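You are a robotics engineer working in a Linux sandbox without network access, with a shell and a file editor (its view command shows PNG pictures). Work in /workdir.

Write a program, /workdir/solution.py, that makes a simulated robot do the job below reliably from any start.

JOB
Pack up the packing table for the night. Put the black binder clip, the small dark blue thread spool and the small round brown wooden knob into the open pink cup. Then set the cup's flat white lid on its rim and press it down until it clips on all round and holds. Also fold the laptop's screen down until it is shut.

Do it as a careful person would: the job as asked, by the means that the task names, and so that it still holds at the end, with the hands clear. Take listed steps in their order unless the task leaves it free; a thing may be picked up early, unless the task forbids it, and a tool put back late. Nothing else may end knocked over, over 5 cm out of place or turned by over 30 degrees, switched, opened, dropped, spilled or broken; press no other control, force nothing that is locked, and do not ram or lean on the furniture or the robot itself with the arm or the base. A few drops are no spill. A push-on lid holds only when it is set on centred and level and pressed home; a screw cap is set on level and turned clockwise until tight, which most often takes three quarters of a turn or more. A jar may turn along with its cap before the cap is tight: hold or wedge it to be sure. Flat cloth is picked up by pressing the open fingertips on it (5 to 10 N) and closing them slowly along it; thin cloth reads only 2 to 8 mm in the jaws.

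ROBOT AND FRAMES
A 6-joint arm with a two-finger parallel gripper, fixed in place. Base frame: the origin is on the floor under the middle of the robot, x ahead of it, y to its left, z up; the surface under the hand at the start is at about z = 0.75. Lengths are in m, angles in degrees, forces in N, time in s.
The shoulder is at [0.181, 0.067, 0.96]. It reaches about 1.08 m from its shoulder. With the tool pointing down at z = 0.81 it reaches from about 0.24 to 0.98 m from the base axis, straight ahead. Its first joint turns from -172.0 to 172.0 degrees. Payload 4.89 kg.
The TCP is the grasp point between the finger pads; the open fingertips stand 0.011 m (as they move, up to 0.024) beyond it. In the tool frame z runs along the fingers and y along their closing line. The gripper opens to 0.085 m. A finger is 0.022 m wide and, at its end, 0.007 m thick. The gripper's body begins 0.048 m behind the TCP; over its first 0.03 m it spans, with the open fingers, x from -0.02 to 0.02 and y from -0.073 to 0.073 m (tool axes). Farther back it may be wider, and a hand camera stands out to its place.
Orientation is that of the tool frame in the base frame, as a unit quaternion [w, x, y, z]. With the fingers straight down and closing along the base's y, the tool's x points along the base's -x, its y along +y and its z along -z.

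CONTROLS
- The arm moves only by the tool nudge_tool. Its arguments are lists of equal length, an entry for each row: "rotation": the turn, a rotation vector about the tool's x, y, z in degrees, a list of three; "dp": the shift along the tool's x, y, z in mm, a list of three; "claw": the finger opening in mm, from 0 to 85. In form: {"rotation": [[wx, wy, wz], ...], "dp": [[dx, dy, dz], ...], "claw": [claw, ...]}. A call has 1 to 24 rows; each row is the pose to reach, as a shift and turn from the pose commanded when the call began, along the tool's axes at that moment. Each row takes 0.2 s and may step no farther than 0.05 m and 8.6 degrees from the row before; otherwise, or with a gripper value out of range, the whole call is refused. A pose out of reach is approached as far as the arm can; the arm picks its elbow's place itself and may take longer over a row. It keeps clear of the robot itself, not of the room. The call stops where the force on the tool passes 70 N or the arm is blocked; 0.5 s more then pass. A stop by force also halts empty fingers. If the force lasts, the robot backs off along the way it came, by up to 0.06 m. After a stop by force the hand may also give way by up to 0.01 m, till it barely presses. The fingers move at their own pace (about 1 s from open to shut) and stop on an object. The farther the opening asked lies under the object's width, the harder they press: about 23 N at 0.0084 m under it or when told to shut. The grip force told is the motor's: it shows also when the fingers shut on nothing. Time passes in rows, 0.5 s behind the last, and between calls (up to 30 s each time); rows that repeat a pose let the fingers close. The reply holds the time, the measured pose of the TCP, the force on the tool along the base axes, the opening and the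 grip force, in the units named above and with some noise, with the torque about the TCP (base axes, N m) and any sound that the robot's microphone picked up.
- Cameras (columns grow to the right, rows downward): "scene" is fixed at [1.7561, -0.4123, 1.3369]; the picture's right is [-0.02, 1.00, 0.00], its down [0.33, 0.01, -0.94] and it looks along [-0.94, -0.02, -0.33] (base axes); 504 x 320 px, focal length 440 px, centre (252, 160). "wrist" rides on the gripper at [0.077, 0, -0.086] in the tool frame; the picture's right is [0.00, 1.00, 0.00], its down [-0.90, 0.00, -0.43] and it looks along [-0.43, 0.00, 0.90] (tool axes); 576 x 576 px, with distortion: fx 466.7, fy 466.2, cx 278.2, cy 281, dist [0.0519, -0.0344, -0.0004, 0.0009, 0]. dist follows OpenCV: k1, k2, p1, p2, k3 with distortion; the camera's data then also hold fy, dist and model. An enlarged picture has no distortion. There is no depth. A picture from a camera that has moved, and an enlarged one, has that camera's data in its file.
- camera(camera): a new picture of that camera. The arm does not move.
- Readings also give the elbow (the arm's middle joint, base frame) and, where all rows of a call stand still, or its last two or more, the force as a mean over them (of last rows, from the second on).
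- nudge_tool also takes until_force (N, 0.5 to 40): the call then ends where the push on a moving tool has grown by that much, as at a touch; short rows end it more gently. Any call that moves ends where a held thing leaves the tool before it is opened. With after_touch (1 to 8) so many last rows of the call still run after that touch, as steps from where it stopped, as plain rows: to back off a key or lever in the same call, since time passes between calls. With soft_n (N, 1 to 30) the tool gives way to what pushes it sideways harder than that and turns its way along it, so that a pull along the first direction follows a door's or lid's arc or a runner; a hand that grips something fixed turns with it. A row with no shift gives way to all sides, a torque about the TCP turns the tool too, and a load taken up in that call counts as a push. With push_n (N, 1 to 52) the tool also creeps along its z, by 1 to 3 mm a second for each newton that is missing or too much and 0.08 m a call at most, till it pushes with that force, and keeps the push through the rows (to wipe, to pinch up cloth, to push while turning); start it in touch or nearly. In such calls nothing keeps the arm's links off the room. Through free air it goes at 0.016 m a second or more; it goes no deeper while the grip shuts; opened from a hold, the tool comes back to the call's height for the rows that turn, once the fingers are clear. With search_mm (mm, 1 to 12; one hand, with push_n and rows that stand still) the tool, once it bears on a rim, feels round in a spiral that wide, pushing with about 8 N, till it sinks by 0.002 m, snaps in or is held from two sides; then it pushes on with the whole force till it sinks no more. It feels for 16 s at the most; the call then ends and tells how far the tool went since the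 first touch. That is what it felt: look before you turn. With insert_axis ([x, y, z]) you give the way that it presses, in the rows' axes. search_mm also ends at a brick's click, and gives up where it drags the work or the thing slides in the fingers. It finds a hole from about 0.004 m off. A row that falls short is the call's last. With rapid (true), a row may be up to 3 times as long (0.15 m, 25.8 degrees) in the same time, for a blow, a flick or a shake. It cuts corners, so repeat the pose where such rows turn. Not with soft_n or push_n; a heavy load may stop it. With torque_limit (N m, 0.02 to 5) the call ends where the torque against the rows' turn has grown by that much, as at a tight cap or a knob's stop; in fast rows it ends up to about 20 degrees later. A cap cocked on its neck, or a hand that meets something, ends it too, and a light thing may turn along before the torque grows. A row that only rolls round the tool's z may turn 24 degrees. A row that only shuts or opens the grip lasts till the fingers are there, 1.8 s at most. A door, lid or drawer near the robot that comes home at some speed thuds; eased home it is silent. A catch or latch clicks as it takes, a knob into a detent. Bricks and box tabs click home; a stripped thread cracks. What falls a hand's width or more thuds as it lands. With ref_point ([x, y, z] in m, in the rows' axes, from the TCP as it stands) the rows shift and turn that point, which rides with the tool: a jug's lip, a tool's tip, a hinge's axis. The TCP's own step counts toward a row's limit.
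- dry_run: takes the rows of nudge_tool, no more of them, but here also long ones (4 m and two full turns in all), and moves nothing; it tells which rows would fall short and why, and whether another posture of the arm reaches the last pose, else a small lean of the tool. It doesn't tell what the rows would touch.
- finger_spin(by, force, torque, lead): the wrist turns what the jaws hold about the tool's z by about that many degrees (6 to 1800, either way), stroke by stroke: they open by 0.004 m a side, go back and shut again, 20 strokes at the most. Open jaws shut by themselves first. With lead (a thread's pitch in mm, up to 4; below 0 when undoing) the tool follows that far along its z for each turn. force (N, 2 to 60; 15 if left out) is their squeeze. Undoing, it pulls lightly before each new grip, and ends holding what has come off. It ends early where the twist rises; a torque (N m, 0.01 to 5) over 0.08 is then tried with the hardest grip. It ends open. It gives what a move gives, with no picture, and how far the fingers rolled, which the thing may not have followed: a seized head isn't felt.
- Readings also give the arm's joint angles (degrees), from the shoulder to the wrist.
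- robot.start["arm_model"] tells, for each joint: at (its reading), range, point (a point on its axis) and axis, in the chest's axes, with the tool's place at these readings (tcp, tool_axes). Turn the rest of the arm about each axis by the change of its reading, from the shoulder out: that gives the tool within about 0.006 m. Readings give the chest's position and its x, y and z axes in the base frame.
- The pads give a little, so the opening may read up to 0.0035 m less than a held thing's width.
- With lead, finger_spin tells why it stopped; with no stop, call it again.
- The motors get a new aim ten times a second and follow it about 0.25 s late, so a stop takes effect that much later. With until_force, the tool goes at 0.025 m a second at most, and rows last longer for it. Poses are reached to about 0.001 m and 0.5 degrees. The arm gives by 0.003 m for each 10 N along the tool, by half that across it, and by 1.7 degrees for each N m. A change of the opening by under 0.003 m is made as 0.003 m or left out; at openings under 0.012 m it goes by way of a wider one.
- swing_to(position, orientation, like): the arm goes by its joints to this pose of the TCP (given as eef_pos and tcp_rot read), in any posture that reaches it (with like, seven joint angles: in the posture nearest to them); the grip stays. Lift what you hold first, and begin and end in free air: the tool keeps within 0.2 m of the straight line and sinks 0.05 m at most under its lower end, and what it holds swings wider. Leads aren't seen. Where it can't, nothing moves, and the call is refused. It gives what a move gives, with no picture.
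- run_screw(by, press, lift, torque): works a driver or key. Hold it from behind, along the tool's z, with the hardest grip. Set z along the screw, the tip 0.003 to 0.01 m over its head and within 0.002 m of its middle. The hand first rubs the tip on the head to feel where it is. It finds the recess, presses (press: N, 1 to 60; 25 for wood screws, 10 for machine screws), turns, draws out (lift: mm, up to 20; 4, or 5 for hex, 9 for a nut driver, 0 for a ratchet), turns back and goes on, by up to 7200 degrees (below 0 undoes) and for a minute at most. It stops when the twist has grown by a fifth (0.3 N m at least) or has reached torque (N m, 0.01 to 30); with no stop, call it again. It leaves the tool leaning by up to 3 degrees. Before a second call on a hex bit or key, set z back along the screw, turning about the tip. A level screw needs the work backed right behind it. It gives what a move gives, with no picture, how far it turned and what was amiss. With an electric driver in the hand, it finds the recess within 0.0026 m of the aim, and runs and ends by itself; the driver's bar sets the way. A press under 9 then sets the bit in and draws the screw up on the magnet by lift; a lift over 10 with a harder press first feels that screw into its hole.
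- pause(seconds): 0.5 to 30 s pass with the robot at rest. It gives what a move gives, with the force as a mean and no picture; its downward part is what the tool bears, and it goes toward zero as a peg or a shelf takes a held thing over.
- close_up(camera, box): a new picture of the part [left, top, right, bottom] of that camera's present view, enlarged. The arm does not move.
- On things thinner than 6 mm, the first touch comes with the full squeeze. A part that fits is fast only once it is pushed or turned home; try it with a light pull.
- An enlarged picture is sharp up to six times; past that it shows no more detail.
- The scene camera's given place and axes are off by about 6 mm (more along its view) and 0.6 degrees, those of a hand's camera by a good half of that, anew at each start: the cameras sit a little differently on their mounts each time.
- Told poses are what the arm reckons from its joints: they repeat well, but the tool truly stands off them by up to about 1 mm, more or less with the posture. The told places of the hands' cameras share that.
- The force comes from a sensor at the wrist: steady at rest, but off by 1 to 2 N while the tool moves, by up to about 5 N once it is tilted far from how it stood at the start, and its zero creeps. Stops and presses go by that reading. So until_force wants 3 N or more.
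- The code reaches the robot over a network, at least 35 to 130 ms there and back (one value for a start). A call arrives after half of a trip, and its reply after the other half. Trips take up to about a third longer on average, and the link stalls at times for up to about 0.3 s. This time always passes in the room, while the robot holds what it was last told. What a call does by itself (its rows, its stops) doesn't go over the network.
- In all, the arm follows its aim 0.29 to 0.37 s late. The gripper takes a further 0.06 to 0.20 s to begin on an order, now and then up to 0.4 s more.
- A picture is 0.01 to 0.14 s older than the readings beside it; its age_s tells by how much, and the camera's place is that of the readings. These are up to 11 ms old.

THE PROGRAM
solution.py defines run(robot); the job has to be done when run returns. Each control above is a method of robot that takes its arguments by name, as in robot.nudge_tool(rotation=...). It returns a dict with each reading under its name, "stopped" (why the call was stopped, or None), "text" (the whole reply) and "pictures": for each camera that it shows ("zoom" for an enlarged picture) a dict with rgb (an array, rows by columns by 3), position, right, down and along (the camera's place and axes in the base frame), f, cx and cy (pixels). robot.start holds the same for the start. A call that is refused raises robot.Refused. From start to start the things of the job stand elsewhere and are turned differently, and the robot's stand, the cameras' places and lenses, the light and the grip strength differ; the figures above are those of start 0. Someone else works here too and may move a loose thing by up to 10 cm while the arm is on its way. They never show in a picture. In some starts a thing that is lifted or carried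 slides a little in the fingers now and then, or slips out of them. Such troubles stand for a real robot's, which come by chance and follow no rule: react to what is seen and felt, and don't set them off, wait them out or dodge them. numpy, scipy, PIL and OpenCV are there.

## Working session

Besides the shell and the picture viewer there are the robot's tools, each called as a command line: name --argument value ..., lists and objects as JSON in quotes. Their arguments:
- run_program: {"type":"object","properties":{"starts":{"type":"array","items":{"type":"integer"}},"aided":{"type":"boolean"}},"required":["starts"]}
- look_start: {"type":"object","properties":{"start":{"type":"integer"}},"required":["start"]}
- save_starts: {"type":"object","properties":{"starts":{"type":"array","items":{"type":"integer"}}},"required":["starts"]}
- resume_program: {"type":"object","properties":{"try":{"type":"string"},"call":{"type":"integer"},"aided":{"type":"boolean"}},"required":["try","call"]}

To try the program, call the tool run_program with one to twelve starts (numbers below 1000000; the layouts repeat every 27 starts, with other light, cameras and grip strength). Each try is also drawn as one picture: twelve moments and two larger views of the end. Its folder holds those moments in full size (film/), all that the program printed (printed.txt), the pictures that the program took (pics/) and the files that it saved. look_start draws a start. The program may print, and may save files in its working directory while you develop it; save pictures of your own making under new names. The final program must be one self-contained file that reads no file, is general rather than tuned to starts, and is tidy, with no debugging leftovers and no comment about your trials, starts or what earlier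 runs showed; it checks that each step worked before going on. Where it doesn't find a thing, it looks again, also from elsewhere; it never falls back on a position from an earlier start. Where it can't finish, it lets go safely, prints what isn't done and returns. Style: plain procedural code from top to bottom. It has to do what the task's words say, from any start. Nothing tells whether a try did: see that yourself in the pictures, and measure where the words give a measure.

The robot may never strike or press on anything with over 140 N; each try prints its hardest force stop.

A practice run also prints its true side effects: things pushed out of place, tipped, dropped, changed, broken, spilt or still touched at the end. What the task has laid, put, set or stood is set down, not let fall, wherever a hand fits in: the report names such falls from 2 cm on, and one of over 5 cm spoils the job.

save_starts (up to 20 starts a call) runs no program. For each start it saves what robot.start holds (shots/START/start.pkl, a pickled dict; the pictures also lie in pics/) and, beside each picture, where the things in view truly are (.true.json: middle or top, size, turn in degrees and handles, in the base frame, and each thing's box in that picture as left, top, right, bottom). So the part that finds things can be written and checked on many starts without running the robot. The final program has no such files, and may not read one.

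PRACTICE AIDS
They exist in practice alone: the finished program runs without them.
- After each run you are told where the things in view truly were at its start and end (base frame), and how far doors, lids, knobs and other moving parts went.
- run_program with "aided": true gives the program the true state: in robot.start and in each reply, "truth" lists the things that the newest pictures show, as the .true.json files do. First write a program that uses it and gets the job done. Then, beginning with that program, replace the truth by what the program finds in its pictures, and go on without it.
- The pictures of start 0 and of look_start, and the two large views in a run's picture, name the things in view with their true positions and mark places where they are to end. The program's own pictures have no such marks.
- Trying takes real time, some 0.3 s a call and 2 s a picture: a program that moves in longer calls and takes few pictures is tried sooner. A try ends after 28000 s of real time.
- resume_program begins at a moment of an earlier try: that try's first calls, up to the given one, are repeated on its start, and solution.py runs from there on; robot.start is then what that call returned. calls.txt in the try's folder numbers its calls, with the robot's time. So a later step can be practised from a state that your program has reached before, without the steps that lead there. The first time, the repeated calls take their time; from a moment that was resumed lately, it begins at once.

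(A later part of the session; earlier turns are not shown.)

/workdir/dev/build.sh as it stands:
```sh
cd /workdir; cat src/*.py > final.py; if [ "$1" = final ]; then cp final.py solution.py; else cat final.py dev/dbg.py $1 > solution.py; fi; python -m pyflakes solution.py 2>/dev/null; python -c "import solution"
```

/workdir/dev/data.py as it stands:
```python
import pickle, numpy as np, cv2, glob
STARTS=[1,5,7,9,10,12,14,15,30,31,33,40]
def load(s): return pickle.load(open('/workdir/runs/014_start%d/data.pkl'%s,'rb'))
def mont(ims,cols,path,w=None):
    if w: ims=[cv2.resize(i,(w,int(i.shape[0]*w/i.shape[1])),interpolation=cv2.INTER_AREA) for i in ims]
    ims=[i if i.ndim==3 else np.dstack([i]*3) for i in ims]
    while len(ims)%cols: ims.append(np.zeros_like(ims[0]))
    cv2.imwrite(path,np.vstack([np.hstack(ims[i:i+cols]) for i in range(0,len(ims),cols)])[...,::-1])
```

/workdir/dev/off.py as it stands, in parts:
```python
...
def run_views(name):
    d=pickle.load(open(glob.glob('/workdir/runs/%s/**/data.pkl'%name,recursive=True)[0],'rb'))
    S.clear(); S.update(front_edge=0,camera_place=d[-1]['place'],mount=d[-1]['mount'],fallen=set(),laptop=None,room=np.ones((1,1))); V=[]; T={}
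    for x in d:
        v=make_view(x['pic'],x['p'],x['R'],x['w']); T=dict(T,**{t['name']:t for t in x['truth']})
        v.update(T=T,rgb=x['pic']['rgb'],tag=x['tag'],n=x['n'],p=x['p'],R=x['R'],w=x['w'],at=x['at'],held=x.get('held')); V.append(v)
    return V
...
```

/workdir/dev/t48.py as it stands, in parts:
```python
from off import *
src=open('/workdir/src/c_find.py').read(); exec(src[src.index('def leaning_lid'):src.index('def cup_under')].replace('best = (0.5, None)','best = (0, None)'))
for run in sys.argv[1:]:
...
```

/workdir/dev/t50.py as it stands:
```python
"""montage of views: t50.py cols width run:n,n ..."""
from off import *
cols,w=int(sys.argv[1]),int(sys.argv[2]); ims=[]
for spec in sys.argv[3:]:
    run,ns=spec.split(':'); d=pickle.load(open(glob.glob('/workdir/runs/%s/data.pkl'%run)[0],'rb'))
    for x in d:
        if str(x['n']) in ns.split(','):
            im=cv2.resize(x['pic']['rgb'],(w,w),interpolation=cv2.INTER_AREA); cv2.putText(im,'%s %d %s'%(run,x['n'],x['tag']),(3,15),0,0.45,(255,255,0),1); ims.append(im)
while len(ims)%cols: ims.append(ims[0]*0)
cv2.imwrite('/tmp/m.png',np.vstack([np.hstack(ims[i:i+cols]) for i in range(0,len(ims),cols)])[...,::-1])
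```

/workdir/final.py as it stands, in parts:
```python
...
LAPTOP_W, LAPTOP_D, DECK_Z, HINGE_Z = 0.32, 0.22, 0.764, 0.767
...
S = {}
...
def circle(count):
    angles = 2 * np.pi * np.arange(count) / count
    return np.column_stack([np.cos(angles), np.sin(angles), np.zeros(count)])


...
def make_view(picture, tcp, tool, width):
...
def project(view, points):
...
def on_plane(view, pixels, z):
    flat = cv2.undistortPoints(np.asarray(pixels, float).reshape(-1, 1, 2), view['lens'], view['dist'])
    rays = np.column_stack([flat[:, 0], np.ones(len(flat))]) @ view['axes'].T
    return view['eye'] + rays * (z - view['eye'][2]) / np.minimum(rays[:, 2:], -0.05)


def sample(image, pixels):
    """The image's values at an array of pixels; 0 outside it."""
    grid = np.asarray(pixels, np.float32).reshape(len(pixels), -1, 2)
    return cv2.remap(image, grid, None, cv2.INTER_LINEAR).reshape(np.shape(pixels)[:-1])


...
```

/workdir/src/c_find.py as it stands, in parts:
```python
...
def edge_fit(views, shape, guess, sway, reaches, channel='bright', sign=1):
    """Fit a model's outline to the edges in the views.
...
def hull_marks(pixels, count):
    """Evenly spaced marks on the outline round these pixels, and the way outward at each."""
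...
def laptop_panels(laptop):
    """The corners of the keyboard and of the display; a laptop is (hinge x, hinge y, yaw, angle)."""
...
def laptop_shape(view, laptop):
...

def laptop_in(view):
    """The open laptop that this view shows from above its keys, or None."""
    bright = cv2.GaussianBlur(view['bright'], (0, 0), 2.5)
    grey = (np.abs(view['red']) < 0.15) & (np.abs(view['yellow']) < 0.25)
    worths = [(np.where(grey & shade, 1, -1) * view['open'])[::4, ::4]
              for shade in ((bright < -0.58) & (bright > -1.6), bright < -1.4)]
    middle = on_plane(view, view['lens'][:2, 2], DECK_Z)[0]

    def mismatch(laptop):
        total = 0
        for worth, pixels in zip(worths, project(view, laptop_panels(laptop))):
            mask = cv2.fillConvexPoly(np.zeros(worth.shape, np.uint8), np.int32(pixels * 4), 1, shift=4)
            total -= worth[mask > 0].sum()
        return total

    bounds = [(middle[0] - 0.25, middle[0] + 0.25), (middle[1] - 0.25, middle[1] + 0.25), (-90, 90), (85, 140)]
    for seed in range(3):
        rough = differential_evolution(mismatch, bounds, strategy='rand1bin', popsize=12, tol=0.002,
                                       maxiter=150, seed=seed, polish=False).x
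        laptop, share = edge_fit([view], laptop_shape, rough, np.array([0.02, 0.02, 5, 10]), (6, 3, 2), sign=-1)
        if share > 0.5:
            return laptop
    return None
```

run_program --starts '[38,57,59,62,63,64,65,66]' --aided true

```text
start 38: the program ran to its end; ended at 272 s after 155 calls; force stops 0; side effects: none; picture: runs/051_start38/film.png
truly, at the start (base frame, m): binder clip middle [0.423, -0.044, 0.758], turned -11.0 degrees; dessert cup middle [0.528, -0.682, 0.785], turned -178.0 degrees; thread spool middle [0.509, -0.111, 0.765], turned -80.0 degrees; drawer knob middle [0.313, -0.658, 0.762], turned 22.0 degrees; laptop lid middle [0.557, -0.387, 0.853], turned to 128.0 degrees (shut 0.0, open 135.0)
truly, at the end (base frame, m): dessert cup middle [0.531, -0.684, 0.785], turned -175.0 degrees; laptop lid middle [0.733, -0.348, 0.768], turned to -0.0 degrees (shut 0.0, open 135.0); laptop middle [0.731, -0.348, 0.757], turned 102.0 degrees; tag punch lever middle [0.879, -0.02, 0.886], turned to -0.0 degrees (shut 0.0, open 48.0); swing tag middle [0.65, -0.09, 0.75], turned -85.0 degrees; tag punch middle [0.885, -0.02, 0.779], turned -90.0 degrees; swing tag middle [0.65, -0.028, 0.75], turned -91.0 degrees; swing tag middle [0.65, 0.034, 0.75], turned -92.0 degrees
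truly, parts that move: laptop lid turns from 0 (shut) to 135 (open) degrees: 128 at the start, -0 to 128 on the way, -0 at the end; snap press lever turns from 0 (shut) to 55 (open) degrees: -0 at the start, -0 to -0 on the way, -0 at the end; tag punch lever turns from 0 (shut) to 48 (open) degrees: -0 at the start, -0 to -0 on the way, -0 at the end
found clip:15 spool:4 knob:1 cup:1 lid:3 True
  31 pick clip True [-102, 0, 0] w 0.0325
  39 release_in_cup clip True [-56, 0, 0] w 0.0399
  50 pick spool True [-15, 0, 0] w 0.0252
  ! 56 release_in_cup stopped in row 16: the force on the tool  [0.5351, -0.6932, 0.809] w 0.0252
  59 release_in_cup spool True [-55, 0, 0] w 0.0332
  70 pick knob True [-75, 0, 0] w 0.0275
  ! 75 release_in_cup stopped in row 13: the force on the tool  [0.5203, -0.6718, 0.8242] w 0.0275
  78 release_in_cup knob True [-56, 0, 0] w 0.036
lid None
  97 pick_lid True [-56, 8, 0] w 0.0852
lid [ 0.8 -0.2 65.5  0.2 -0.2]
  ! 121 press_lid  ['heard: snap'] [0.5309, -0.6837, 0.8466] w 0.0
pressed -0.0060 13
  122 press_lid True [-56, 0, 0] w 0.0
lid [-0.5  0.  64.4  0.2 -0.1]
  148 swing_screen True [3, 7, -77] w 0.0852
The table is packed up.
t 272.0 cpu 14 calls 155 pics 23

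start 57: the program ran to its end; ended at 259 s after 155 calls; force stops 0; side effects: none; picture: runs/051_start57/film.png
truly, at the start (base frame, m): binder clip middle [0.334, -0.012, 0.758], turned 109.0 degrees; dessert cup middle [0.554, -0.788, 0.785], turned 178.0 degrees; thread spool middle [0.451, -0.464, 0.765], turned -95.0 degrees; drawer knob middle [0.407, -0.875, 0.762], turned 166.0 degrees; laptop lid middle [0.557, -0.437, 0.853], turned to 128.0 degrees (shut 0.0, open 135.0)
truly, at the end (base frame, m): laptop lid middle [0.733, -0.399, 0.768], turned to -0.0 degrees (shut 0.0, open 135.0); laptop middle [0.731, -0.399, 0.757], turned 102.0 degrees; tag punch lever middle [0.879, -0.07, 0.886], turned to -0.0 degrees (shut 0.0, open 48.0); tag punch middle [0.885, -0.07, 0.779], turned -90.0 degrees; paper cup middle [0.86, -0.73, 0.798], turned 180.0 degrees; crumpled tissue middle [0.672, -0.735, 0.77], turned -160.0 degrees
truly, parts that move: laptop lid turns from 0 (shut) to 135 (open) degrees: 128 at the start, -0 to 128 on the way, -0 at the end; snap press lever turns from 0 (shut) to 55 (open) degrees: -0 at the start, -0 to -0 on the way, -0 at the end; tag punch lever turns from 0 (shut) to 48 (open) degrees: -0 at the start, -0 to -0 on the way, -0 at the end; snap press ram slides from 0 (shut) to 60 (open) mm: -0 at the start, -0 to -0 on the way, -0 at the end
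found clip:15 spool:1 knob:1 cup:1 lid:0 True
  31 pick clip True [18, 0, 0] w 0.032
  39 release_in_cup clip True [-58, 12, 0] w 0.04
  50 pick spool True [-30, 20, 0] w 0.0252
  ! 55 release_in_cup stopped in row 15: the force on the tool  [0.5574, -0.795, 0.8096] w 0.0252
  58 release_in_cup spool True [-58, 12, 0] w 0.0332
  69 pick knob True [-75, 10, 0] w 0.0276
  ! 74 release_in_cup stopped in row 13: the force on the tool  [0.5459, -0.776, 0.8238] w 0.0276
  77 release_in_cup knob True [-58, 12, 0] w 0.036
lid None
  96 pick_lid True [-56, 8, 0] w 0.0848
lid [ 1.  -1.2 64.5 -0.2  0.3]
  ! 121 press_lid  ['heard: snap'] [0.558, -0.7957, 0.8479] w 0.0
pressed -0.0063 15
  122 press_lid True [-58, 10, 0] w 0.0
lid [-0.2  0.6 63.2 -0.2  0.3]
  148 swing_screen True [2, 7, -77] w 0.0848
The table is packed up.
t 259.4 cpu 13 calls 155 pics 23

start 59: the program ran to its end; ended at 295 s after 166 calls; force stops 0; side effects: none; picture: runs/051_start59/film.png
truly, at the start (base frame, m): binder clip middle [0.586, -0.116, 0.758], turned 108.0 degrees; dessert cup middle [0.462, -0.759, 0.785], turned 164.0 degrees; thread spool middle [0.436, -0.421, 0.765], turned 84.0 degrees; drawer knob middle [0.352, -0.624, 0.762], turned 171.0 degrees; laptop lid middle [0.607, -0.387, 0.853], turned to 128.0 degrees (shut 0.0, open 135.0)
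truly, at the end (base frame, m): dessert cup middle [0.463, -0.76, 0.785], turned 167.0 degrees; laptop lid middle [0.785, -0.348, 0.768], turned to -0.0 degrees (shut 0.0, open 135.0); laptop middle [0.783, -0.349, 0.757], turned 102.0 degrees; tag punch lever middle [0.929, -0.02, 0.886], turned to -0.0 degrees (shut 0.0, open 48.0); swing tag middle [0.7, -0.09, 0.75], turned -85.0 degrees; tag punch middle [0.935, -0.02, 0.779], turned -90.0 degrees; swing tag middle [0.7, -0.028, 0.75], turned -91.0 degrees; paper cup middle [0.91, -0.68, 0.798], turned -180.0 degrees; swing tag middle [0.7, 0.034, 0.75], turned -92.0 degrees; crumpled tissue middle [0.722, -0.685, 0.77], turned -160.0 degrees
truly, parts that move: laptop lid turns from 0 (shut) to 135 (open) degrees: 128 at the start, -0 to 128 on the way, -0 at the end; tag punch lever turns from 0 (shut) to 48 (open) degrees: -0 at the start, -0 to -0 on the way, -0 at the end; snap press ram slides from 0 (shut) to 60 (open) mm: -0 at the start, -0 to -0 on the way, -0 at the end; snap press lever turns from 0 (shut) to 55 (open) degrees: -0 at the start, -0 to -0 on the way, -0 at the end
found clip:19 spool:2 knob:1 cup:1 lid:2 True
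  31 pick clip True [18, 0, 0] w 0.032
  39 release_in_cup clip True [-62, 0, 0] w 0.0408
  51 pick spool False [-45, 0, 0] w 0.0579
  61 pick spool True [-15, 20, 0] w 0.0264
  ! 66 release_in_cup stopped in row 16: the force on the tool  [0.4692, -0.7701, 0.8102] w 0.0248
  69 release_in_cup spool True [-62, 0, 0] w 0.0328
  80 pick knob True [-60, 0, 0] w 0.0269
  ! 85 release_in_cup stopped in row 11: the force on the tool  [0.4568, -0.7475, 0.8321] w 0.0269
  91 release_in_cup knob True [-62, 0, 0] w 0.0352
lid None
  108 pick_lid True [-56, 8, 0] w 0.0848
lid [ 1.1 -1.4 64.7 -0.  -0. ]
  ! 132 press_lid  ['heard: snap'] [0.4635, -0.7603, 0.8464] w 0.0
pressed -0.0062 13
  133 press_lid True [-62, 0, 0] w 0.0
lid [-0.3  0.  63.1 -0.2  0.1]
  159 swing_screen True [3, 7, -77] w 0.0851
The table is packed up.
t 294.8 cpu 14 calls 166 pics 25

start 62: the program ran to its end; ended at 270 s after 157 calls; force stops 0; side effects: none; picture: runs/051_start62/film.png
truly, at the start (base frame, m): binder clip middle [0.427, 0.085, 0.758], turned -22.0 degrees; dessert cup middle [0.495, -0.801, 0.785], turned -74.0 degrees; thread spool middle [0.543, -0.216, 0.765], turned 167.0 degrees; drawer knob middle [0.511, -0.682, 0.762], turned 99.0 degrees; laptop lid middle [0.557, -0.437, 0.853], turned to 128.0 degrees (shut 0.0, open 135.0)
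truly, at the end (base frame, m): dessert cup middle [0.496, -0.803, 0.785], turned -73.0 degrees; laptop lid middle [0.732, -0.398, 0.768], turned to -0.0 degrees (shut 0.0, open 135.0); laptop middle [0.73, -0.398, 0.757], turned 102.0 degrees; tag punch lever middle [0.879, -0.07, 0.886], turned to -0.0 degrees (shut 0.0, open 48.0); swing tag middle [0.65, -0.14, 0.75], turned -85.0 degrees; tag punch middle [0.885, -0.07, 0.779], turned -90.0 degrees; swing tag middle [0.65, -0.078, 0.75], turned -91.0 degrees; paper cup middle [0.86, -0.73, 0.798], turned -180.0 degrees; swing tag middle [0.65, -0.016, 0.75], turned -92.0 degrees; crumpled tissue middle [0.672, -0.735, 0.77], turned -160.0 degrees
truly, parts that move: laptop lid turns from 0 (shut) to 135 (open) degrees: 128 at the start, -0 to 128 on the way, -0 at the end; badge die tray slides from 0 (shut) to 80 (open) mm: 0 at the start, 0 to 0 on the way, 0 at the end; tag punch lever turns from 0 (shut) to 48 (open) degrees: -0 at the start, -0 to -0 on the way, -0 at the end
found clip:15 spool:1 knob:1 cup:1 lid:1 True
  31 pick clip True [69, 10, 0] w 0.0321
  39 release_in_cup clip True [-62, 11, 0] w 0.0407
  50 pick spool True [-45, 10, 0] w 0.026
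  58 release_in_cup spool True [-61, 8, 0] w 0.034
  69 pick knob True [30, 0, 0] w 0.0267
  76 release_in_cup knob True [-61, 10, 0] w 0.0351
lid None
  95 pick_lid True [-56, 8, 0] w 0.0844
lid [ 0.6 -1.3 64.3 -0.  -0.2]
  ! 123 press_lid  ['heard: snap'] [0.5006, -0.8108, 0.8469] w 0.0
pressed -0.0067 22
  124 press_lid True [-62, 6, 0] w 0.0
lid [ 0.1 -0.5 63.4  0.  -0.2]
  150 swing_screen True [2, 7, -77] w 0.0853
The table is packed up.
t 269.7 cpu 13 calls 157 pics 23

start 63: the program ran to its end; ended at 322 s after 177 calls; force stops 0; side effects: none; picture: runs/051_start63/film.png
truly, at the start (base frame, m): binder clip middle [0.386, -0.005, 0.758], turned -20.0 degrees; dessert cup middle [0.544, -0.718, 0.785], turned -111.0 degrees; thread spool middle [0.485, -0.126, 0.765], turned -94.0 degrees; drawer knob middle [0.31, -0.677, 0.762], turned 135.0 degrees; laptop lid middle [0.557, -0.387, 0.853], turned to 128.0 degrees (shut 0.0, open 135.0)
truly, at the end (base frame, m): dessert cup middle [0.549, -0.728, 0.785], turned -113.0 degrees; laptop lid middle [0.731, -0.349, 0.768], turned to -0.0 degrees (shut 0.0, open 135.0); laptop middle [0.729, -0.349, 0.757], turned 102.0 degrees; tag punch lever middle [0.879, -0.02, 0.886], turned to -0.0 degrees (shut 0.0, open 48.0); swing tag middle [0.65, -0.09, 0.75], turned -85.0 degrees; tag punch middle [0.885, -0.02, 0.779], turned -90.0 degrees; swing tag middle [0.65, -0.028, 0.75], turned -91.0 degrees; paper cup middle [0.86, -0.68, 0.798], turned -180.0 degrees; swing tag middle [0.65, 0.034, 0.75], turned -92.0 degrees; crumpled tissue middle [0.672, -0.685, 0.77], turned -160.0 degrees
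truly, parts that move: laptop lid turns from 0 (shut) to 135 (open) degrees: 128 at the start, -0 to 128 on the way, -0 at the end; tag punch lever turns from 0 (shut) to 48 (open) degrees: -0 at the start, -0 to -0 on the way, -0 at the end
found clip:14 spool:3 knob:1 cup:2 lid:2 True
  31 pick clip True [69, 0, 0] w 0.032
  ! 32 carry_to_cup stopped in row 22: the held thing left t  [0.3881, -0.404, 0.8185] w 0.0
  36 search clip True [-51, 0, 0] w 0.0853
  43 pick clip True [9, 10, -1] w 0.032
  50 release_in_cup clip True [-56, 0, 0] w 0.0408
  61 pick spool True [-15, 0, 0] w 0.0264
  ! 62 carry_to_cup stopped in row 18: the held thing left t  [0.3876, -0.3657, 0.822] w 0.0
  66 search spool True [-48, 0, 0] w 0.0848
  73 pick spool True [-45, 10, 0] w 0.0388
  81 release_in_cup spool True [-56, 0, 0] w 0.0476
  92 pick knob True [-75, 0, 0] w 0.0272
  99 release_in_cup knob True [-56, 2, 0] w 0.0356
lid None
  118 pick_lid True [-56, 8, 0] w 0.0848
lid [-0.1 -1.9 65.   0.1  0.2]
  ! 143 press_lid  ['heard: snap'] [0.5477, -0.7279, 0.8465] w 0.0
pressed -0.0061 21
  144 press_lid True [-56, 0, 0] w 0.0
lid [ 0.6  0.1 64.1  0.2  0.4]
  170 swing_screen True [2, 7, -77] w 0.0853
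The table is packed up.
t 321.9 cpu 16 calls 177 pics 27

start 64: the program ran to its end; ended at 358 s after 205 calls; force stops 0; side effects: laptop was pushed out of place; picture: runs/051_start64/film.png
truly, at the start (base frame, m): binder clip middle [0.47, -0.113, 0.758], turned -150.0 degrees; dessert cup middle [0.585, -0.743, 0.785], turned -175.0 degrees; thread spool middle [0.532, -0.256, 0.765], turned -20.0 degrees; drawer knob middle [0.41, -0.725, 0.762], turned 57.0 degrees; laptop lid middle [0.607, -0.387, 0.853], turned to 128.0 degrees (shut 0.0, open 135.0); vest box middle [0.01, -0.798, 0.897], turned -179.0 degrees
truly, at the end (base frame, m): dessert cup middle [0.586, -0.746, 0.785], turned -175.0 degrees; laptop lid middle [0.827, -0.433, 0.768], turned to -0.0 degrees (shut 0.0, open 135.0); laptop middle [0.825, -0.434, 0.757], turned 125.0 degrees; paper cup middle [0.91, -0.68, 0.798], turned 180.0 degrees; tag punch lever middle [0.929, -0.02, 0.886], turned to -0.0 degrees (shut 0.0, open 48.0); swing tag middle [0.7, -0.09, 0.75], turned -85.0 degrees; crumpled tissue middle [0.722, -0.685, 0.77], turned -160.0 degrees; tag punch middle [0.935, -0.02, 0.779], turned -90.0 degrees; swing tag middle [0.7, -0.028, 0.75], turned -91.0 degrees
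truly, parts that move: laptop lid turns from 0 (shut) to 135 (open) degrees: 128 at the start, -0 to 128 on the way, -0 at the end; tag punch lever turns from 0 (shut) to 48 (open) degrees: -0 at the start, -0 to -0 on the way, -0 at the end
found clip:13 spool:2 knob:1 cup:3 lid:3 True
  31 pick clip True [-60, 10, 0] w 0.0319
  39 release_in_cup clip True [-55, 8, 0] w 0.04
  ! 48 pick stopped in row 3: the force on the tool   [0.5049, -0.2482, 0.8475] w 0.0577
  51 pick spool False [-15, 20, 0] w 0.0577
  ! 56 pick stopped in row 3: the force on the tool   [0.5035, -0.2565, 0.8475] w 0.0583
  59 pick spool False [0, 20, 0] w 0.0583
  ! 64 pick stopped in row 3: the force on the tool   [0.5054, -0.2637, 0.8471] w 0.0583
  67 pick spool False [15, 20, 0] w 0.0583
  ! 72 pick stopped in row 3: the force on the tool   [0.5065, -0.2707, 0.8483] w 0.0583
  75 pick spool False [30, 20, 0] w 0.0583
  82 pick spool True [-30, 30, 0] w 0.0264
  90 release_in_cup spool True [-54, 8, 0] w 0.0344
  101 pick knob True [-60, 0, 0] w 0.0264
  108 release_in_cup knob True [-55, 8, 0] w 0.0344
lid None
  127 pick_lid True [-56, 8, 0] w 0.0843
lid [ 0.6  0.1 65.5 -0.1  0.3]
  ! 154 press_lid  ['heard: snap'] [0.5911, -0.7526, 0.848] w 0.0
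pressed -0.0056 21
  155 press_lid True [-55, 6, 0] w 0.0
lid [ 0.3 -0.2 64.3 -0.1  0.3]
  ! 166 swing_screen stopped in row 5: the force on the tool   [0.5721, -0.3348, 0.9181] w 0.0853
  169 swing_screen False [6, 62, -60] w 0.0853
  ! 175 swing_screen stopped in row 5: the force on the tool   [0.5747, -0.3637, 0.9191] w 0.0853
  178 swing_screen False [12, 61, -61] w 0.0853
  198 swing_screen True [25, 7, -77] w 0.0853
The table is packed up.
t 357.9 cpu 18 calls 205 pics 29

start 65: the program ran to its end; ended at 274 s after 157 calls; force stops 0; side effects: none; picture: runs/051_start65/film.png
truly, at the start (base frame, m): binder clip middle [0.423, -0.044, 0.758], turned -11.0 degrees; dessert cup middle [0.528, -0.682, 0.785], turned -178.0 degrees; thread spool middle [0.509, -0.111, 0.765], turned -80.0 degrees; drawer knob middle [0.313, -0.658, 0.762], turned 22.0 degrees; laptop lid middle [0.557, -0.387, 0.853], turned to 128.0 degrees (shut 0.0, open 135.0); swing tag middle [0.65, -0.09, 0.75], turned -85.0 degrees; laptop middle [0.73, -0.35, 0.757], turned 102.0 degrees
truly, at the end (base frame, m): dessert cup middle [0.53, -0.685, 0.785], turned -178.0 degrees; laptop lid middle [0.731, -0.349, 0.768], turned to -0.0 degrees (shut 0.0, open 135.0); laptop middle [0.729, -0.349, 0.757], turned 102.0 degrees; swing tag middle [0.65, -0.09, 0.75], turned -85.0 degrees; tag punch middle [0.885, -0.02, 0.779], turned -90.0 degrees; swing tag middle [0.65, -0.028, 0.75], turned -91.0 degrees; paper cup middle [0.86, -0.68, 0.798], turned 180.0 degrees; swing tag middle [0.65, 0.034, 0.75], turned -92.0 degrees; crumpled tissue middle [0.672, -0.685, 0.77], turned -160.0 degrees
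truly, parts that move: laptop lid turns from 0 (shut) to 135 (open) degrees: 128 at the start, -0 to 128 on the way, -0 at the end
found clip:16 spool:4 knob:1 cup:1 lid:2 True
  31 pick clip True [-99, 0, 0] w 0.032
  39 release_in_cup clip True [-56, 0, 0] w 0.04
  50 pick spool True [-15, 0, 0] w 0.0253
  ! 56 release_in_cup stopped in row 16: the force on the tool  [0.5349, -0.6929, 0.8084] w 0.0253
  59 release_in_cup spool True [-55, 0, 0] w 0.0333
  70 pick knob True [-75, 0, 0] w 0.0272
  ! 75 release_in_cup stopped in row 14: the force on the tool  [0.5197, -0.6709, 0.8198] w 0.0272
  78 release_in_cup knob True [-56, 0, 0] w 0.0355
lid None
  97 pick_lid True [-56, 8, 0] w 0.0853
lid [ 0.9 -0.9 65.6  0.2 -0.1]
  ! 123 press_lid  ['heard: snap'] [0.5308, -0.6849, 0.8465] w 0.0
pressed -0.0061 18
  124 press_lid True [-55, -1, 0] w 0.0
lid [-0.2 -0.2 64.5  0.2 -0. ]
  150 swing_screen True [3, 7, -77] w 0.0853
The table is packed up.
t 273.9 cpu 14 calls 157 pics 23

start 66: the program ran to its end; ended at 272 s after 157 calls; force stops 0; side effects: none; picture: runs/051_start66/film.png
truly, at the start (base frame, m): binder clip middle [0.411, -0.094, 0.758], turned 87.0 degrees; dessert cup middle [0.396, -0.89, 0.785], turned -148.0 degrees; thread spool middle [0.533, -0.146, 0.765], turned -115.0 degrees; laptop lid middle [0.507, -0.487, 0.853], turned to 128.0 degrees (shut 0.0, open 135.0); tag punch lever middle [0.829, -0.12, 0.886], turned to -0.0 degrees (shut 0.0, open 48.0); snap press ram middle [0.78, 0.07, 0.888], slid to -0.0 (shut 0.0, open 0.06); swing tag middle [0.6, -0.128, 0.75], turned -91.0 degrees; swing tag middle [0.6, -0.19, 0.75], turned -85.0 degrees; swing tag middle [0.6, -0.066, 0.75], turned -92.0 degrees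; snap stud middle [0.613, 0.043, 0.755], turned 180.0 degrees
truly, at the end (base frame, m): dessert cup middle [0.396, -0.892, 0.785], turned -148.0 degrees; laptop lid middle [0.683, -0.448, 0.768], turned to -0.0 degrees (shut 0.0, open 135.0); laptop middle [0.681, -0.449, 0.757], turned 102.0 degrees; tag punch lever middle [0.829, -0.12, 0.886], turned to -0.0 degrees (shut 0.0, open 48.0); swing tag middle [0.6, -0.19, 0.75], turned -85.0 degrees; tag punch middle [0.835, -0.12, 0.779], turned -90.0 degrees; swing tag middle [0.6, -0.128, 0.75], turned -91.0 degrees; paper cup middle [0.81, -0.78, 0.798], turned 180.0 degrees; swing tag middle [0.6, -0.066, 0.75], turned -92.0 degrees; crumpled tissue middle [0.622, -0.785, 0.77], turned -160.0 degrees
truly, parts that move: laptop lid turns from 0 (shut) to 135 (open) degrees: 128 at the start, -0 to 128 on the way, -0 at the end; tag punch lever turns from 0 (shut) to 48 (open) degrees: -0 at the start, -0 to -0 on the way, -0 at the end; snap press ram slides from 0 (shut) to 60 (open) mm: -0 at the start, -0 to -0 on the way, -0 at the end
found clip:16 spool:1 knob:1 cup:1 lid:0 True
  31 pick clip True [-3, 10, 0] w 0.0319
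  39 release_in_cup clip True [-70, 18, 0] w 0.0395
  51 pick spool True [-15, 0, 0] w 0.0262
  59 release_in_cup spool True [-69, 18, 0] w 0.0346
  70 pick knob True [-75, 20, 0] w 0.0274
  ! 75 release_in_cup stopped in row 14: the force on the tool  [0.3919, -0.8761, 0.8192] w 0.0274
  78 release_in_cup knob True [-69, 18, 0] w 0.0357
lid None
  97 pick_lid True [-79, 8, 0] w 0.0851
lid [-0.  -0.6 64.8  0.1 -0.4]
  ! 123 press_lid  ['heard: snap'] [0.3979, -0.8961, 0.8481] w 0.0
pressed -0.0065 15
  124 press_lid True [-69, 14, 0] w 0.0
lid [ 0.1  0.2 63.5  0.2 -0.3]
  150 swing_screen True [2, 7, -77] w 0.0851
The table is packed up.
t 271.7 cpu 13 calls 157 pics 23
```

```bash
cd /workdir && cat > dev/t53.py <<'E'
from off import *
for run in sys.argv[1:]:
    V=run_views(run); last=None
    for v in V:
        T=v['T']; a=T.get('laptop'); b=T.get('laptop lid')
        cur=(a and (a['centre'],a['yaw']), b and b['centre'])
        if cur!=last: print(v['n'],v['tag'],cur); last=cur
        if abs(v['p'][0]-0.62)<0.07 and v['p'][2]>1.19 and abs(v['p'][1]+0.42)<0.09: print('   est',v['n'],np.round(laptop_in(v),4).tolist())
E
cd dev; python t53.py 051_start64 051_start59; grep -n '"laptop lid"' -A25 ../shots/*/pics/*scene.true.json | head -0; cd ..; python dev/t50.py 4 330 051_start64:9,46,54,62,70,78,163,172,181
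```

```text
3 survey (None, [0.607, -0.387, 0.853])
   est 9 [0.6741, -0.3754, 11.8136, 111.9749]
27 close_look (([0.78, -0.35, 0.757], 102.0), [0.607, -0.387, 0.853])
35 carry_to_cup (([0.78, -0.35, 0.757], 102.0), [0.612, -0.393, 0.853])
46 close_look (([0.784, -0.352, 0.757], 103.0), [0.612, -0.393, 0.853])
86 carry_to_cup (([0.811, -0.413, 0.757], 117.0), [0.66, -0.491, 0.858])
   est 163 [0.7143, -0.4637, 27.2061, 114.2972]
172 None (([0.811, -0.413, 0.757], 117.0), [0.672, -0.513, 0.857])
   est 172 [0.7257, -0.4826, 31.587, 113.5126]
181 None (([0.811, -0.413, 0.757], 117.0), [0.685, -0.533, 0.857])
   est 181 [0.7353, -0.4984, 34.7308, 124.073]
3 survey (None, [0.607, -0.387, 0.853])
   est 9 [0.676, -0.3727, 12.1557, 127.9515]
27 close_look (([0.78, -0.35, 0.757], 102.0), [0.607, -0.387, 0.853])
   est 141 [0.6757, -0.3728, 12.1931, 127.9213]
```

View /workdir/runs/051_start64/film.png

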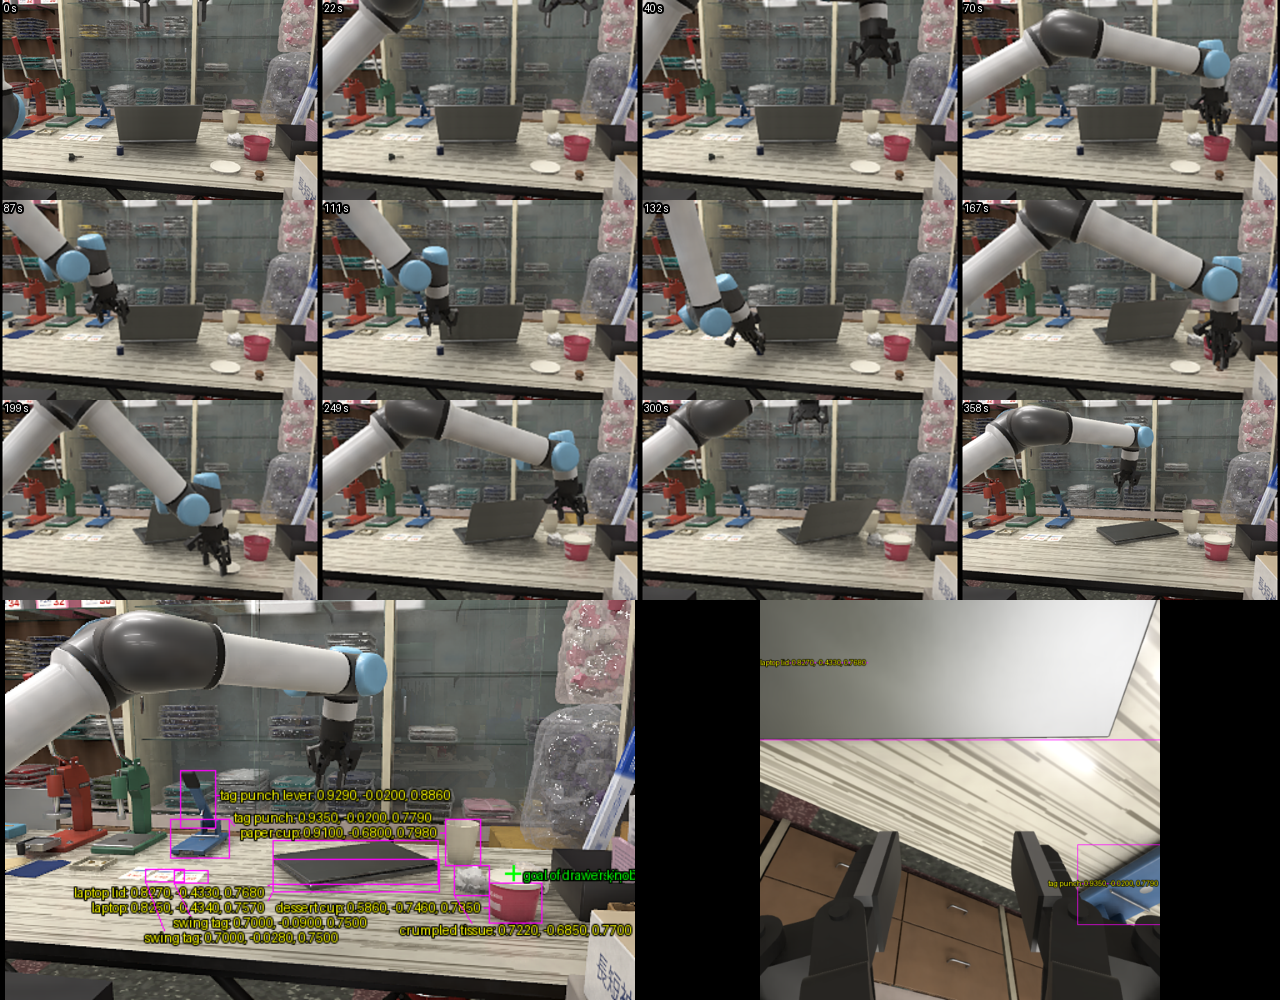

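```bash
cd /workdir && cat > dev/t54.py <<'E'
from off import *
ims=[]
for spec in sys.argv[1:]:
    run,ns=spec.split(':'); V=run_views(run)
    for v in V:
        if str(v['n']) not in ns.split(','): continue
        L=laptop_in(v); im=v['rgb'].copy(); print(L)
        for p in project(v,laptop_shape(v,L)[0]): cv2.circle(im,tuple(np.int32(p)),1,(255,0,0),-1)
        ims.append(im); ims.append(cv2.applyColorMap(np.clip((v['bright']+3)*75,0,255).astype(np.uint8),cv2.COLORMAP_JET)[...,::-1])
cv2.imwrite('/tmp/m.png',np.vstack([np.hstack(ims[i:i+2]) for i in range(0,len(ims),2)])[...,::-1])
E
cd dev; python t54.py 051_start64:9
```

```text
[  0.67  -0.38  11.81 111.97]
```

View /tmp/m.png

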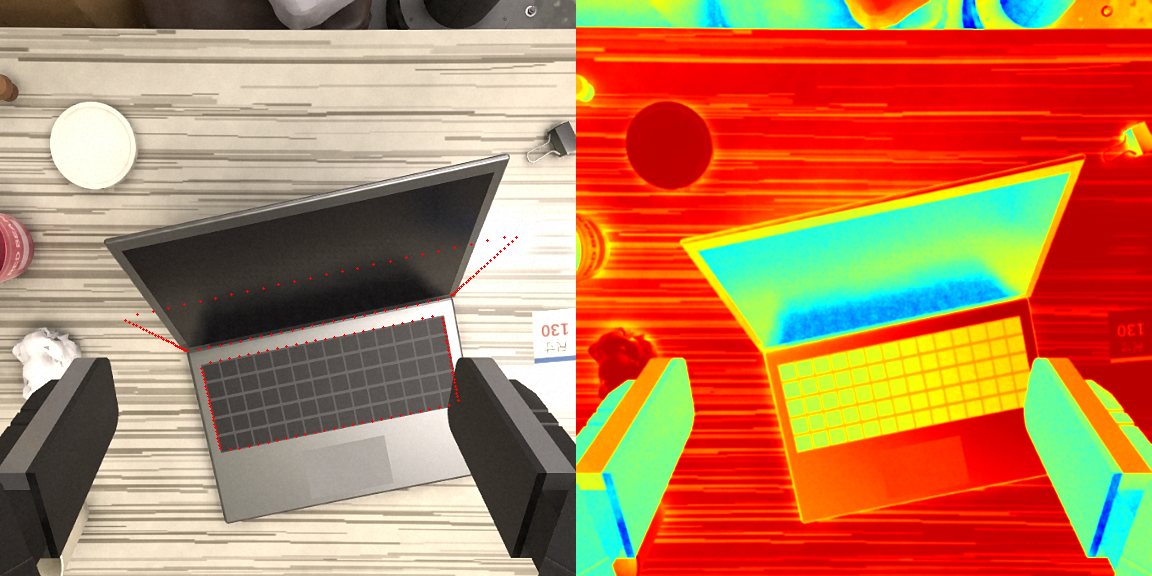

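```bash
cd /workdir && python - <<'E'
p='src/c_find.py'; s=open(p).read()
a=s.index('def laptop_in')
new='''def display_contrast(view, laptop):
    """How plainly the display's top and sides stand out dark against their frame."""
    points, outside = (part[-72:] for part in laptop_shape(view, laptop))
    points, outside = (np.delete(part, range(48, 72), axis=0) for part in laptop_shape(view, laptop))
    return 0


def laptop_in(view):
    """The open laptop that this view shows from above its keys, or None."""
    bright = cv2.GaussianBlur(view['bright'], (0, 0), 2.5)
    grey = (np.abs(view['red']) < 0.15) & (np.abs(view['yellow']) < 0.25)
    worths = [(np.where(grey & shade, 1, -1) * view['open'])[::4, ::4]
              for shade in ((bright < -0.58) & (bright > -1.6), bright < -1.0)]
    middle = on_plane(view, view['lens'][:2, 2], DECK_Z)[0]

    def mismatch(laptop):
        total = 0
        for worth, pixels in zip(worths, project(view, laptop_panels(laptop))):
            mask = cv2.fillConvexPoly(np.zeros(worth.shape, np.uint8), np.int32(pixels * 4), 1, shift=4)
            total -= worth[mask > 0].sum()
        return total

    def contrast(laptop):
        outline, out = hull_marks(project(view, laptop_panels(laptop)[1]), 96)
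        inner, outer = sample(view['bright'], [outline - 2.5 * out, outline + 2.5 * out])
        return np.mean(np.clip((outer - inner) / 0.2, -1, 1) * (inner < -0.7))

    bounds = [(middle[0] - 0.25, middle[0] + 0.25), (middle[1] - 0.25, middle[1] + 0.25), (-90, 90), (85, 140)]
    sway = np.array([0.02, 0.02, 5, 10])
    for seed in range(3):
        laptop = differential_evolution(mismatch, bounds, strategy='rand1bin', popsize=12, tol=0.002,
                                        maxiter=150, seed=seed, polish=False).x
        for reaches in ((6, 3), (4, 2)):
            laptop = max((np.append(laptop[:3], angle) for angle in np.arange(85, 140, 0.5)), key=contrast)
            laptop, share = edge_fit([view], laptop_shape, laptop, sway, reaches, sign=-1)
        S['dbg'] = share, contrast(laptop), seed
        if share > 0.5 and contrast(laptop) > 0.5:
            return laptop
    return None


'''
new=new[new.index('def laptop_in'):]
open(p,'w').write(s[:a]+new)
E
cat > dev/t55.py <<'E'
from off import *
import os
from multiprocessing import Pool
def one(run):
    try: d=pickle.load(open('/workdir/runs/%s/data.pkl'%run,'rb'))
    except Exception as e: return
    out=[]
    S.clear(); S.update(front_edge=0,camera_place=d[-1]['place'],mount=d[-1]['mount'],fallen=set(),laptop=None,room=np.ones((1,1)))
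    make_view(d[0]['pic'],d[0]['p'],d[0]['R'],d[0]['w'])
    for x in d:
        if abs(x['p'][0]-0.62)<0.07 and x['p'][2]>1.19 and abs(x['p'][1]+0.42)<0.09:
            v=make_view(x['pic'],x['p'],x['R'],x['w']); L=laptop_in(v)
            out.append('%s %d %s %s'%(run,x['n'],None if L is None else np.round(L,3).tolist(),np.round(S.get('dbg',0),2))); break
    return out
if __name__=='__main__':
    runs={}
    for r in sorted(os.listdir('/workdir/runs')):
        if os.path.exists('/workdir/runs/%s/data.pkl'%r) and r[:3]>='014' and os.path.getsize('/workdir/runs/%s/data.pkl'%r)>7e6: runs[r[4:]]=r
    for o in Pool(2).map(one,sys.argv[1:] or list(runs.values())):
        for l in o or []: print(l)
E
cd dev; time python t55.py
```

```text
multiprocessing.pool.RemoteTraceback: 
"""
Traceback (most recent call last):
  File "/workdir/dev/t55.py", line 8, in one
    S.clear(); S.update(front_edge=0,camera_place=d[-1]['place'],mount=d[-1]['mount'],fallen=set(),laptop=None,room=np.ones((1,1)))
                                                  ~~~~~^^^^^^^^^
KeyError: 'place'
"""

The above exception was the direct cause of the following exception:

Traceback (most recent call last):
  File "/workdir/dev/t55.py", line 19, in <module>
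    for o in Pool(2).map(one,sys.argv[1:] or list(runs.values())):
             ~~~~~~~~~~~^^^^^^^^^^^^^^^^^^^^^^^^^^^^^^^^^^^^^^^^^
KeyError: 'place'

real	0m11.343s
user	0m20.415s
sys	0m0.582s
```

```bash
cd /workdir/dev && sed -i "s/camera_place=d\[-1\]\['place'\]/camera_place=d[-1].get('place',np.array([.077,0,-.086]))/" t55.py; time python t55.py
```

```text
multiprocessing.pool.RemoteTraceback: 
"""
Traceback (most recent call last):
  File "/workdir/dev/t55.py", line 8, in one
    S.clear(); S.update(front_edge=0,camera_place=d[-1].get('place',np.array([.077,0,-.086])),mount=d[-1]['mount'],fallen=set(),laptop=None,room=np.ones((1,1)))
                                                                                                    ~~~~~^^^^^^^^^
KeyError: 'mount'
"""

The above exception was the direct cause of the following exception:

Traceback (most recent call last):
  File "/workdir/dev/t55.py", line 19, in <module>
    for o in Pool(2).map(one,sys.argv[1:] or list(runs.values())):
             ~~~~~~~~~~~^^^^^^^^^^^^^^^^^^^^^^^^^^^^^^^^^^^^^^^^^
KeyError: 'mount'

real	0m10.757s
user	0m20.356s
sys	0m0.323s
```

```bash
cd /workdir/dev && sed -i "s/^    out=\[\]/    out=[]\n    if 'mount' not in d[-1]: return/" t55.py; time python t55.py 2>&1 | tail -60
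```

```text
036_start1 9 [0.624, -0.473, 11.857, 127.633] [0.95 0.99 0.  ]
030_start12 9 [0.574, -0.473, 12.034, 127.174] [0.88 0.98 0.  ]
040_start30 9 [0.623, -0.423, 11.564, 127.375] [0.81 0.99 0.  ]
031_start31 9 [0.625, -0.472, 12.423, 127.584] [0.88 1.   0.  ]
028_start33 9 [0.623, -0.372, 11.922, 127.106] [0.86 0.95 0.  ]
040_start40 9 [0.674, -0.422, 12.322, 127.747] [0.88 0.99 0.  ]
038_start5 9 [0.675, -0.373, 12.058, 127.912] [0.86 1.   0.  ]
039_start7 9 [0.622, -0.372, 11.477, 127.205] [0.82 0.99 0.  ]
047_start6 9 [0.625, -0.373, 11.822, 127.492] [0.85 1.   0.  ]
016_start0 9 [0.624, -0.423, 11.874, 127.341] [0.88 0.99 0.  ]
024_start4 9 [0.625, -0.473, 12.14, 127.402] [0.89 0.95 0.  ]
019_start13 9 [0.674, -0.423, 11.445, 127.673] [0.88 0.99 0.  ]
040_start39 9 [0.574, -0.473, 12.156, 127.249] [0.91 0.96 0.  ]
024_start29 9 [0.626, -0.424, 12.124, 127.92] [0.96 0.99 0.  ]
045_start32 9 [0.672, -0.372, 11.642, 127.479] [0.79 1.   0.  ]
024_start35 9 [0.625, -0.422, 11.97, 127.508] [0.83 0.99 0.  ]
024_start36 9 [0.625, -0.374, 11.942, 127.464] [0.9  0.99 0.  ]
031_start27 9 [0.625, -0.423, 11.956, 127.841] [0.94 1.   0.  ]
031_start28 9 [0.624, -0.471, 11.944, 127.501] [0.9  0.96 0.  ]
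045_start34 9 [0.625, -0.373, 12.428, 127.774] [0.96 1.   0.  ]
045_start37 9 [0.672, -0.374, 11.542, 127.429] [0.83 1.   0.  ]
051_start38 9 [0.626, -0.373, 12.319, 127.787] [0.91 1.   0.  ]
039_start11 9 [0.621, -0.372, 11.711, 127.114] [0.86 0.98 0.  ]
040_start41 9 [0.625, -0.423, 12.075, 127.416] [0.82 0.99 0.  ]
040_start42 9 [0.574, -0.372, 11.965, 127.059] [0.86 0.98 0.  ]
045_start54 9 [0.624, -0.422, 11.895, 127.257] [0.86 0.99 0.  ]
051_start57 9 [0.623, -0.423, 11.994, 127.381] [0.86 0.99 0.  ]
051_start59 9 [0.676, -0.373, 12.148, 127.962] [0.84 1.   0.  ]
051_start66 9 [0.574, -0.473, 12.012, 127.145] [0.86 0.95 0.  ]
044_start67 9 [0.673, -0.424, 11.776, 127.528] [0.74 0.99 0.  ]
044_start69 9 [0.571, -0.373, 11.444, 126.758] [0.82 0.98 0.  ]
045_start55 9 [0.623, -0.472, 12.424, 127.174] [0.86 0.96 0.  ]
045_start56 9 [0.623, -0.423, 11.899, 127.34] [0.87 0.99 0.  ]
045_start58 9 [0.625, -0.473, 12.069, 127.61] [0.95 0.95 0.  ]
045_start60 9 [0.622, -0.372, 11.691, 127.268] [0.84 0.99 0.  ]
045_start61 9 [0.623, -0.37, 11.796, 127.227] [0.87 0.94 0.  ]
047_start3 9 [0.623, -0.421, 11.432, 127.354] [0.84 0.99 0.  ]
051_start62 9 [0.624, -0.422, 12.194, 127.541] [0.91 1.   0.  ]
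051_start63 9 [0.623, -0.373, 11.797, 127.34] [0.85 1.   0.  ]
051_start64 9 [0.674, -0.375, 11.553, 127.725] [0.85 1.   0.  ]
051_start65 9 [0.625, -0.374, 12.241, 127.671] [0.92 1.   0.  ]
real	0m11.274s
user	0m21.446s
sys	0m0.352s
```

```bash
cd /workdir && sed -i "/S\['dbg'\]/d; s/if share > 0.5 and contrast(laptop) > 0.5:/if share > 0.55 and contrast(laptop) > 0.7:/" src/c_find.py && tail -c 300 src/c_find.py && sh dev/build.sh
```

```text
2)):
            laptop = max((np.append(laptop[:3], angle) for angle in np.arange(85, 140, 0.5)), key=contrast)
            laptop, share = edge_fit([view], laptop_shape, laptop, sway, reaches, sign=-1)
        if share > 0.55 and contrast(laptop) > 0.7:
            return laptop
    return None
```

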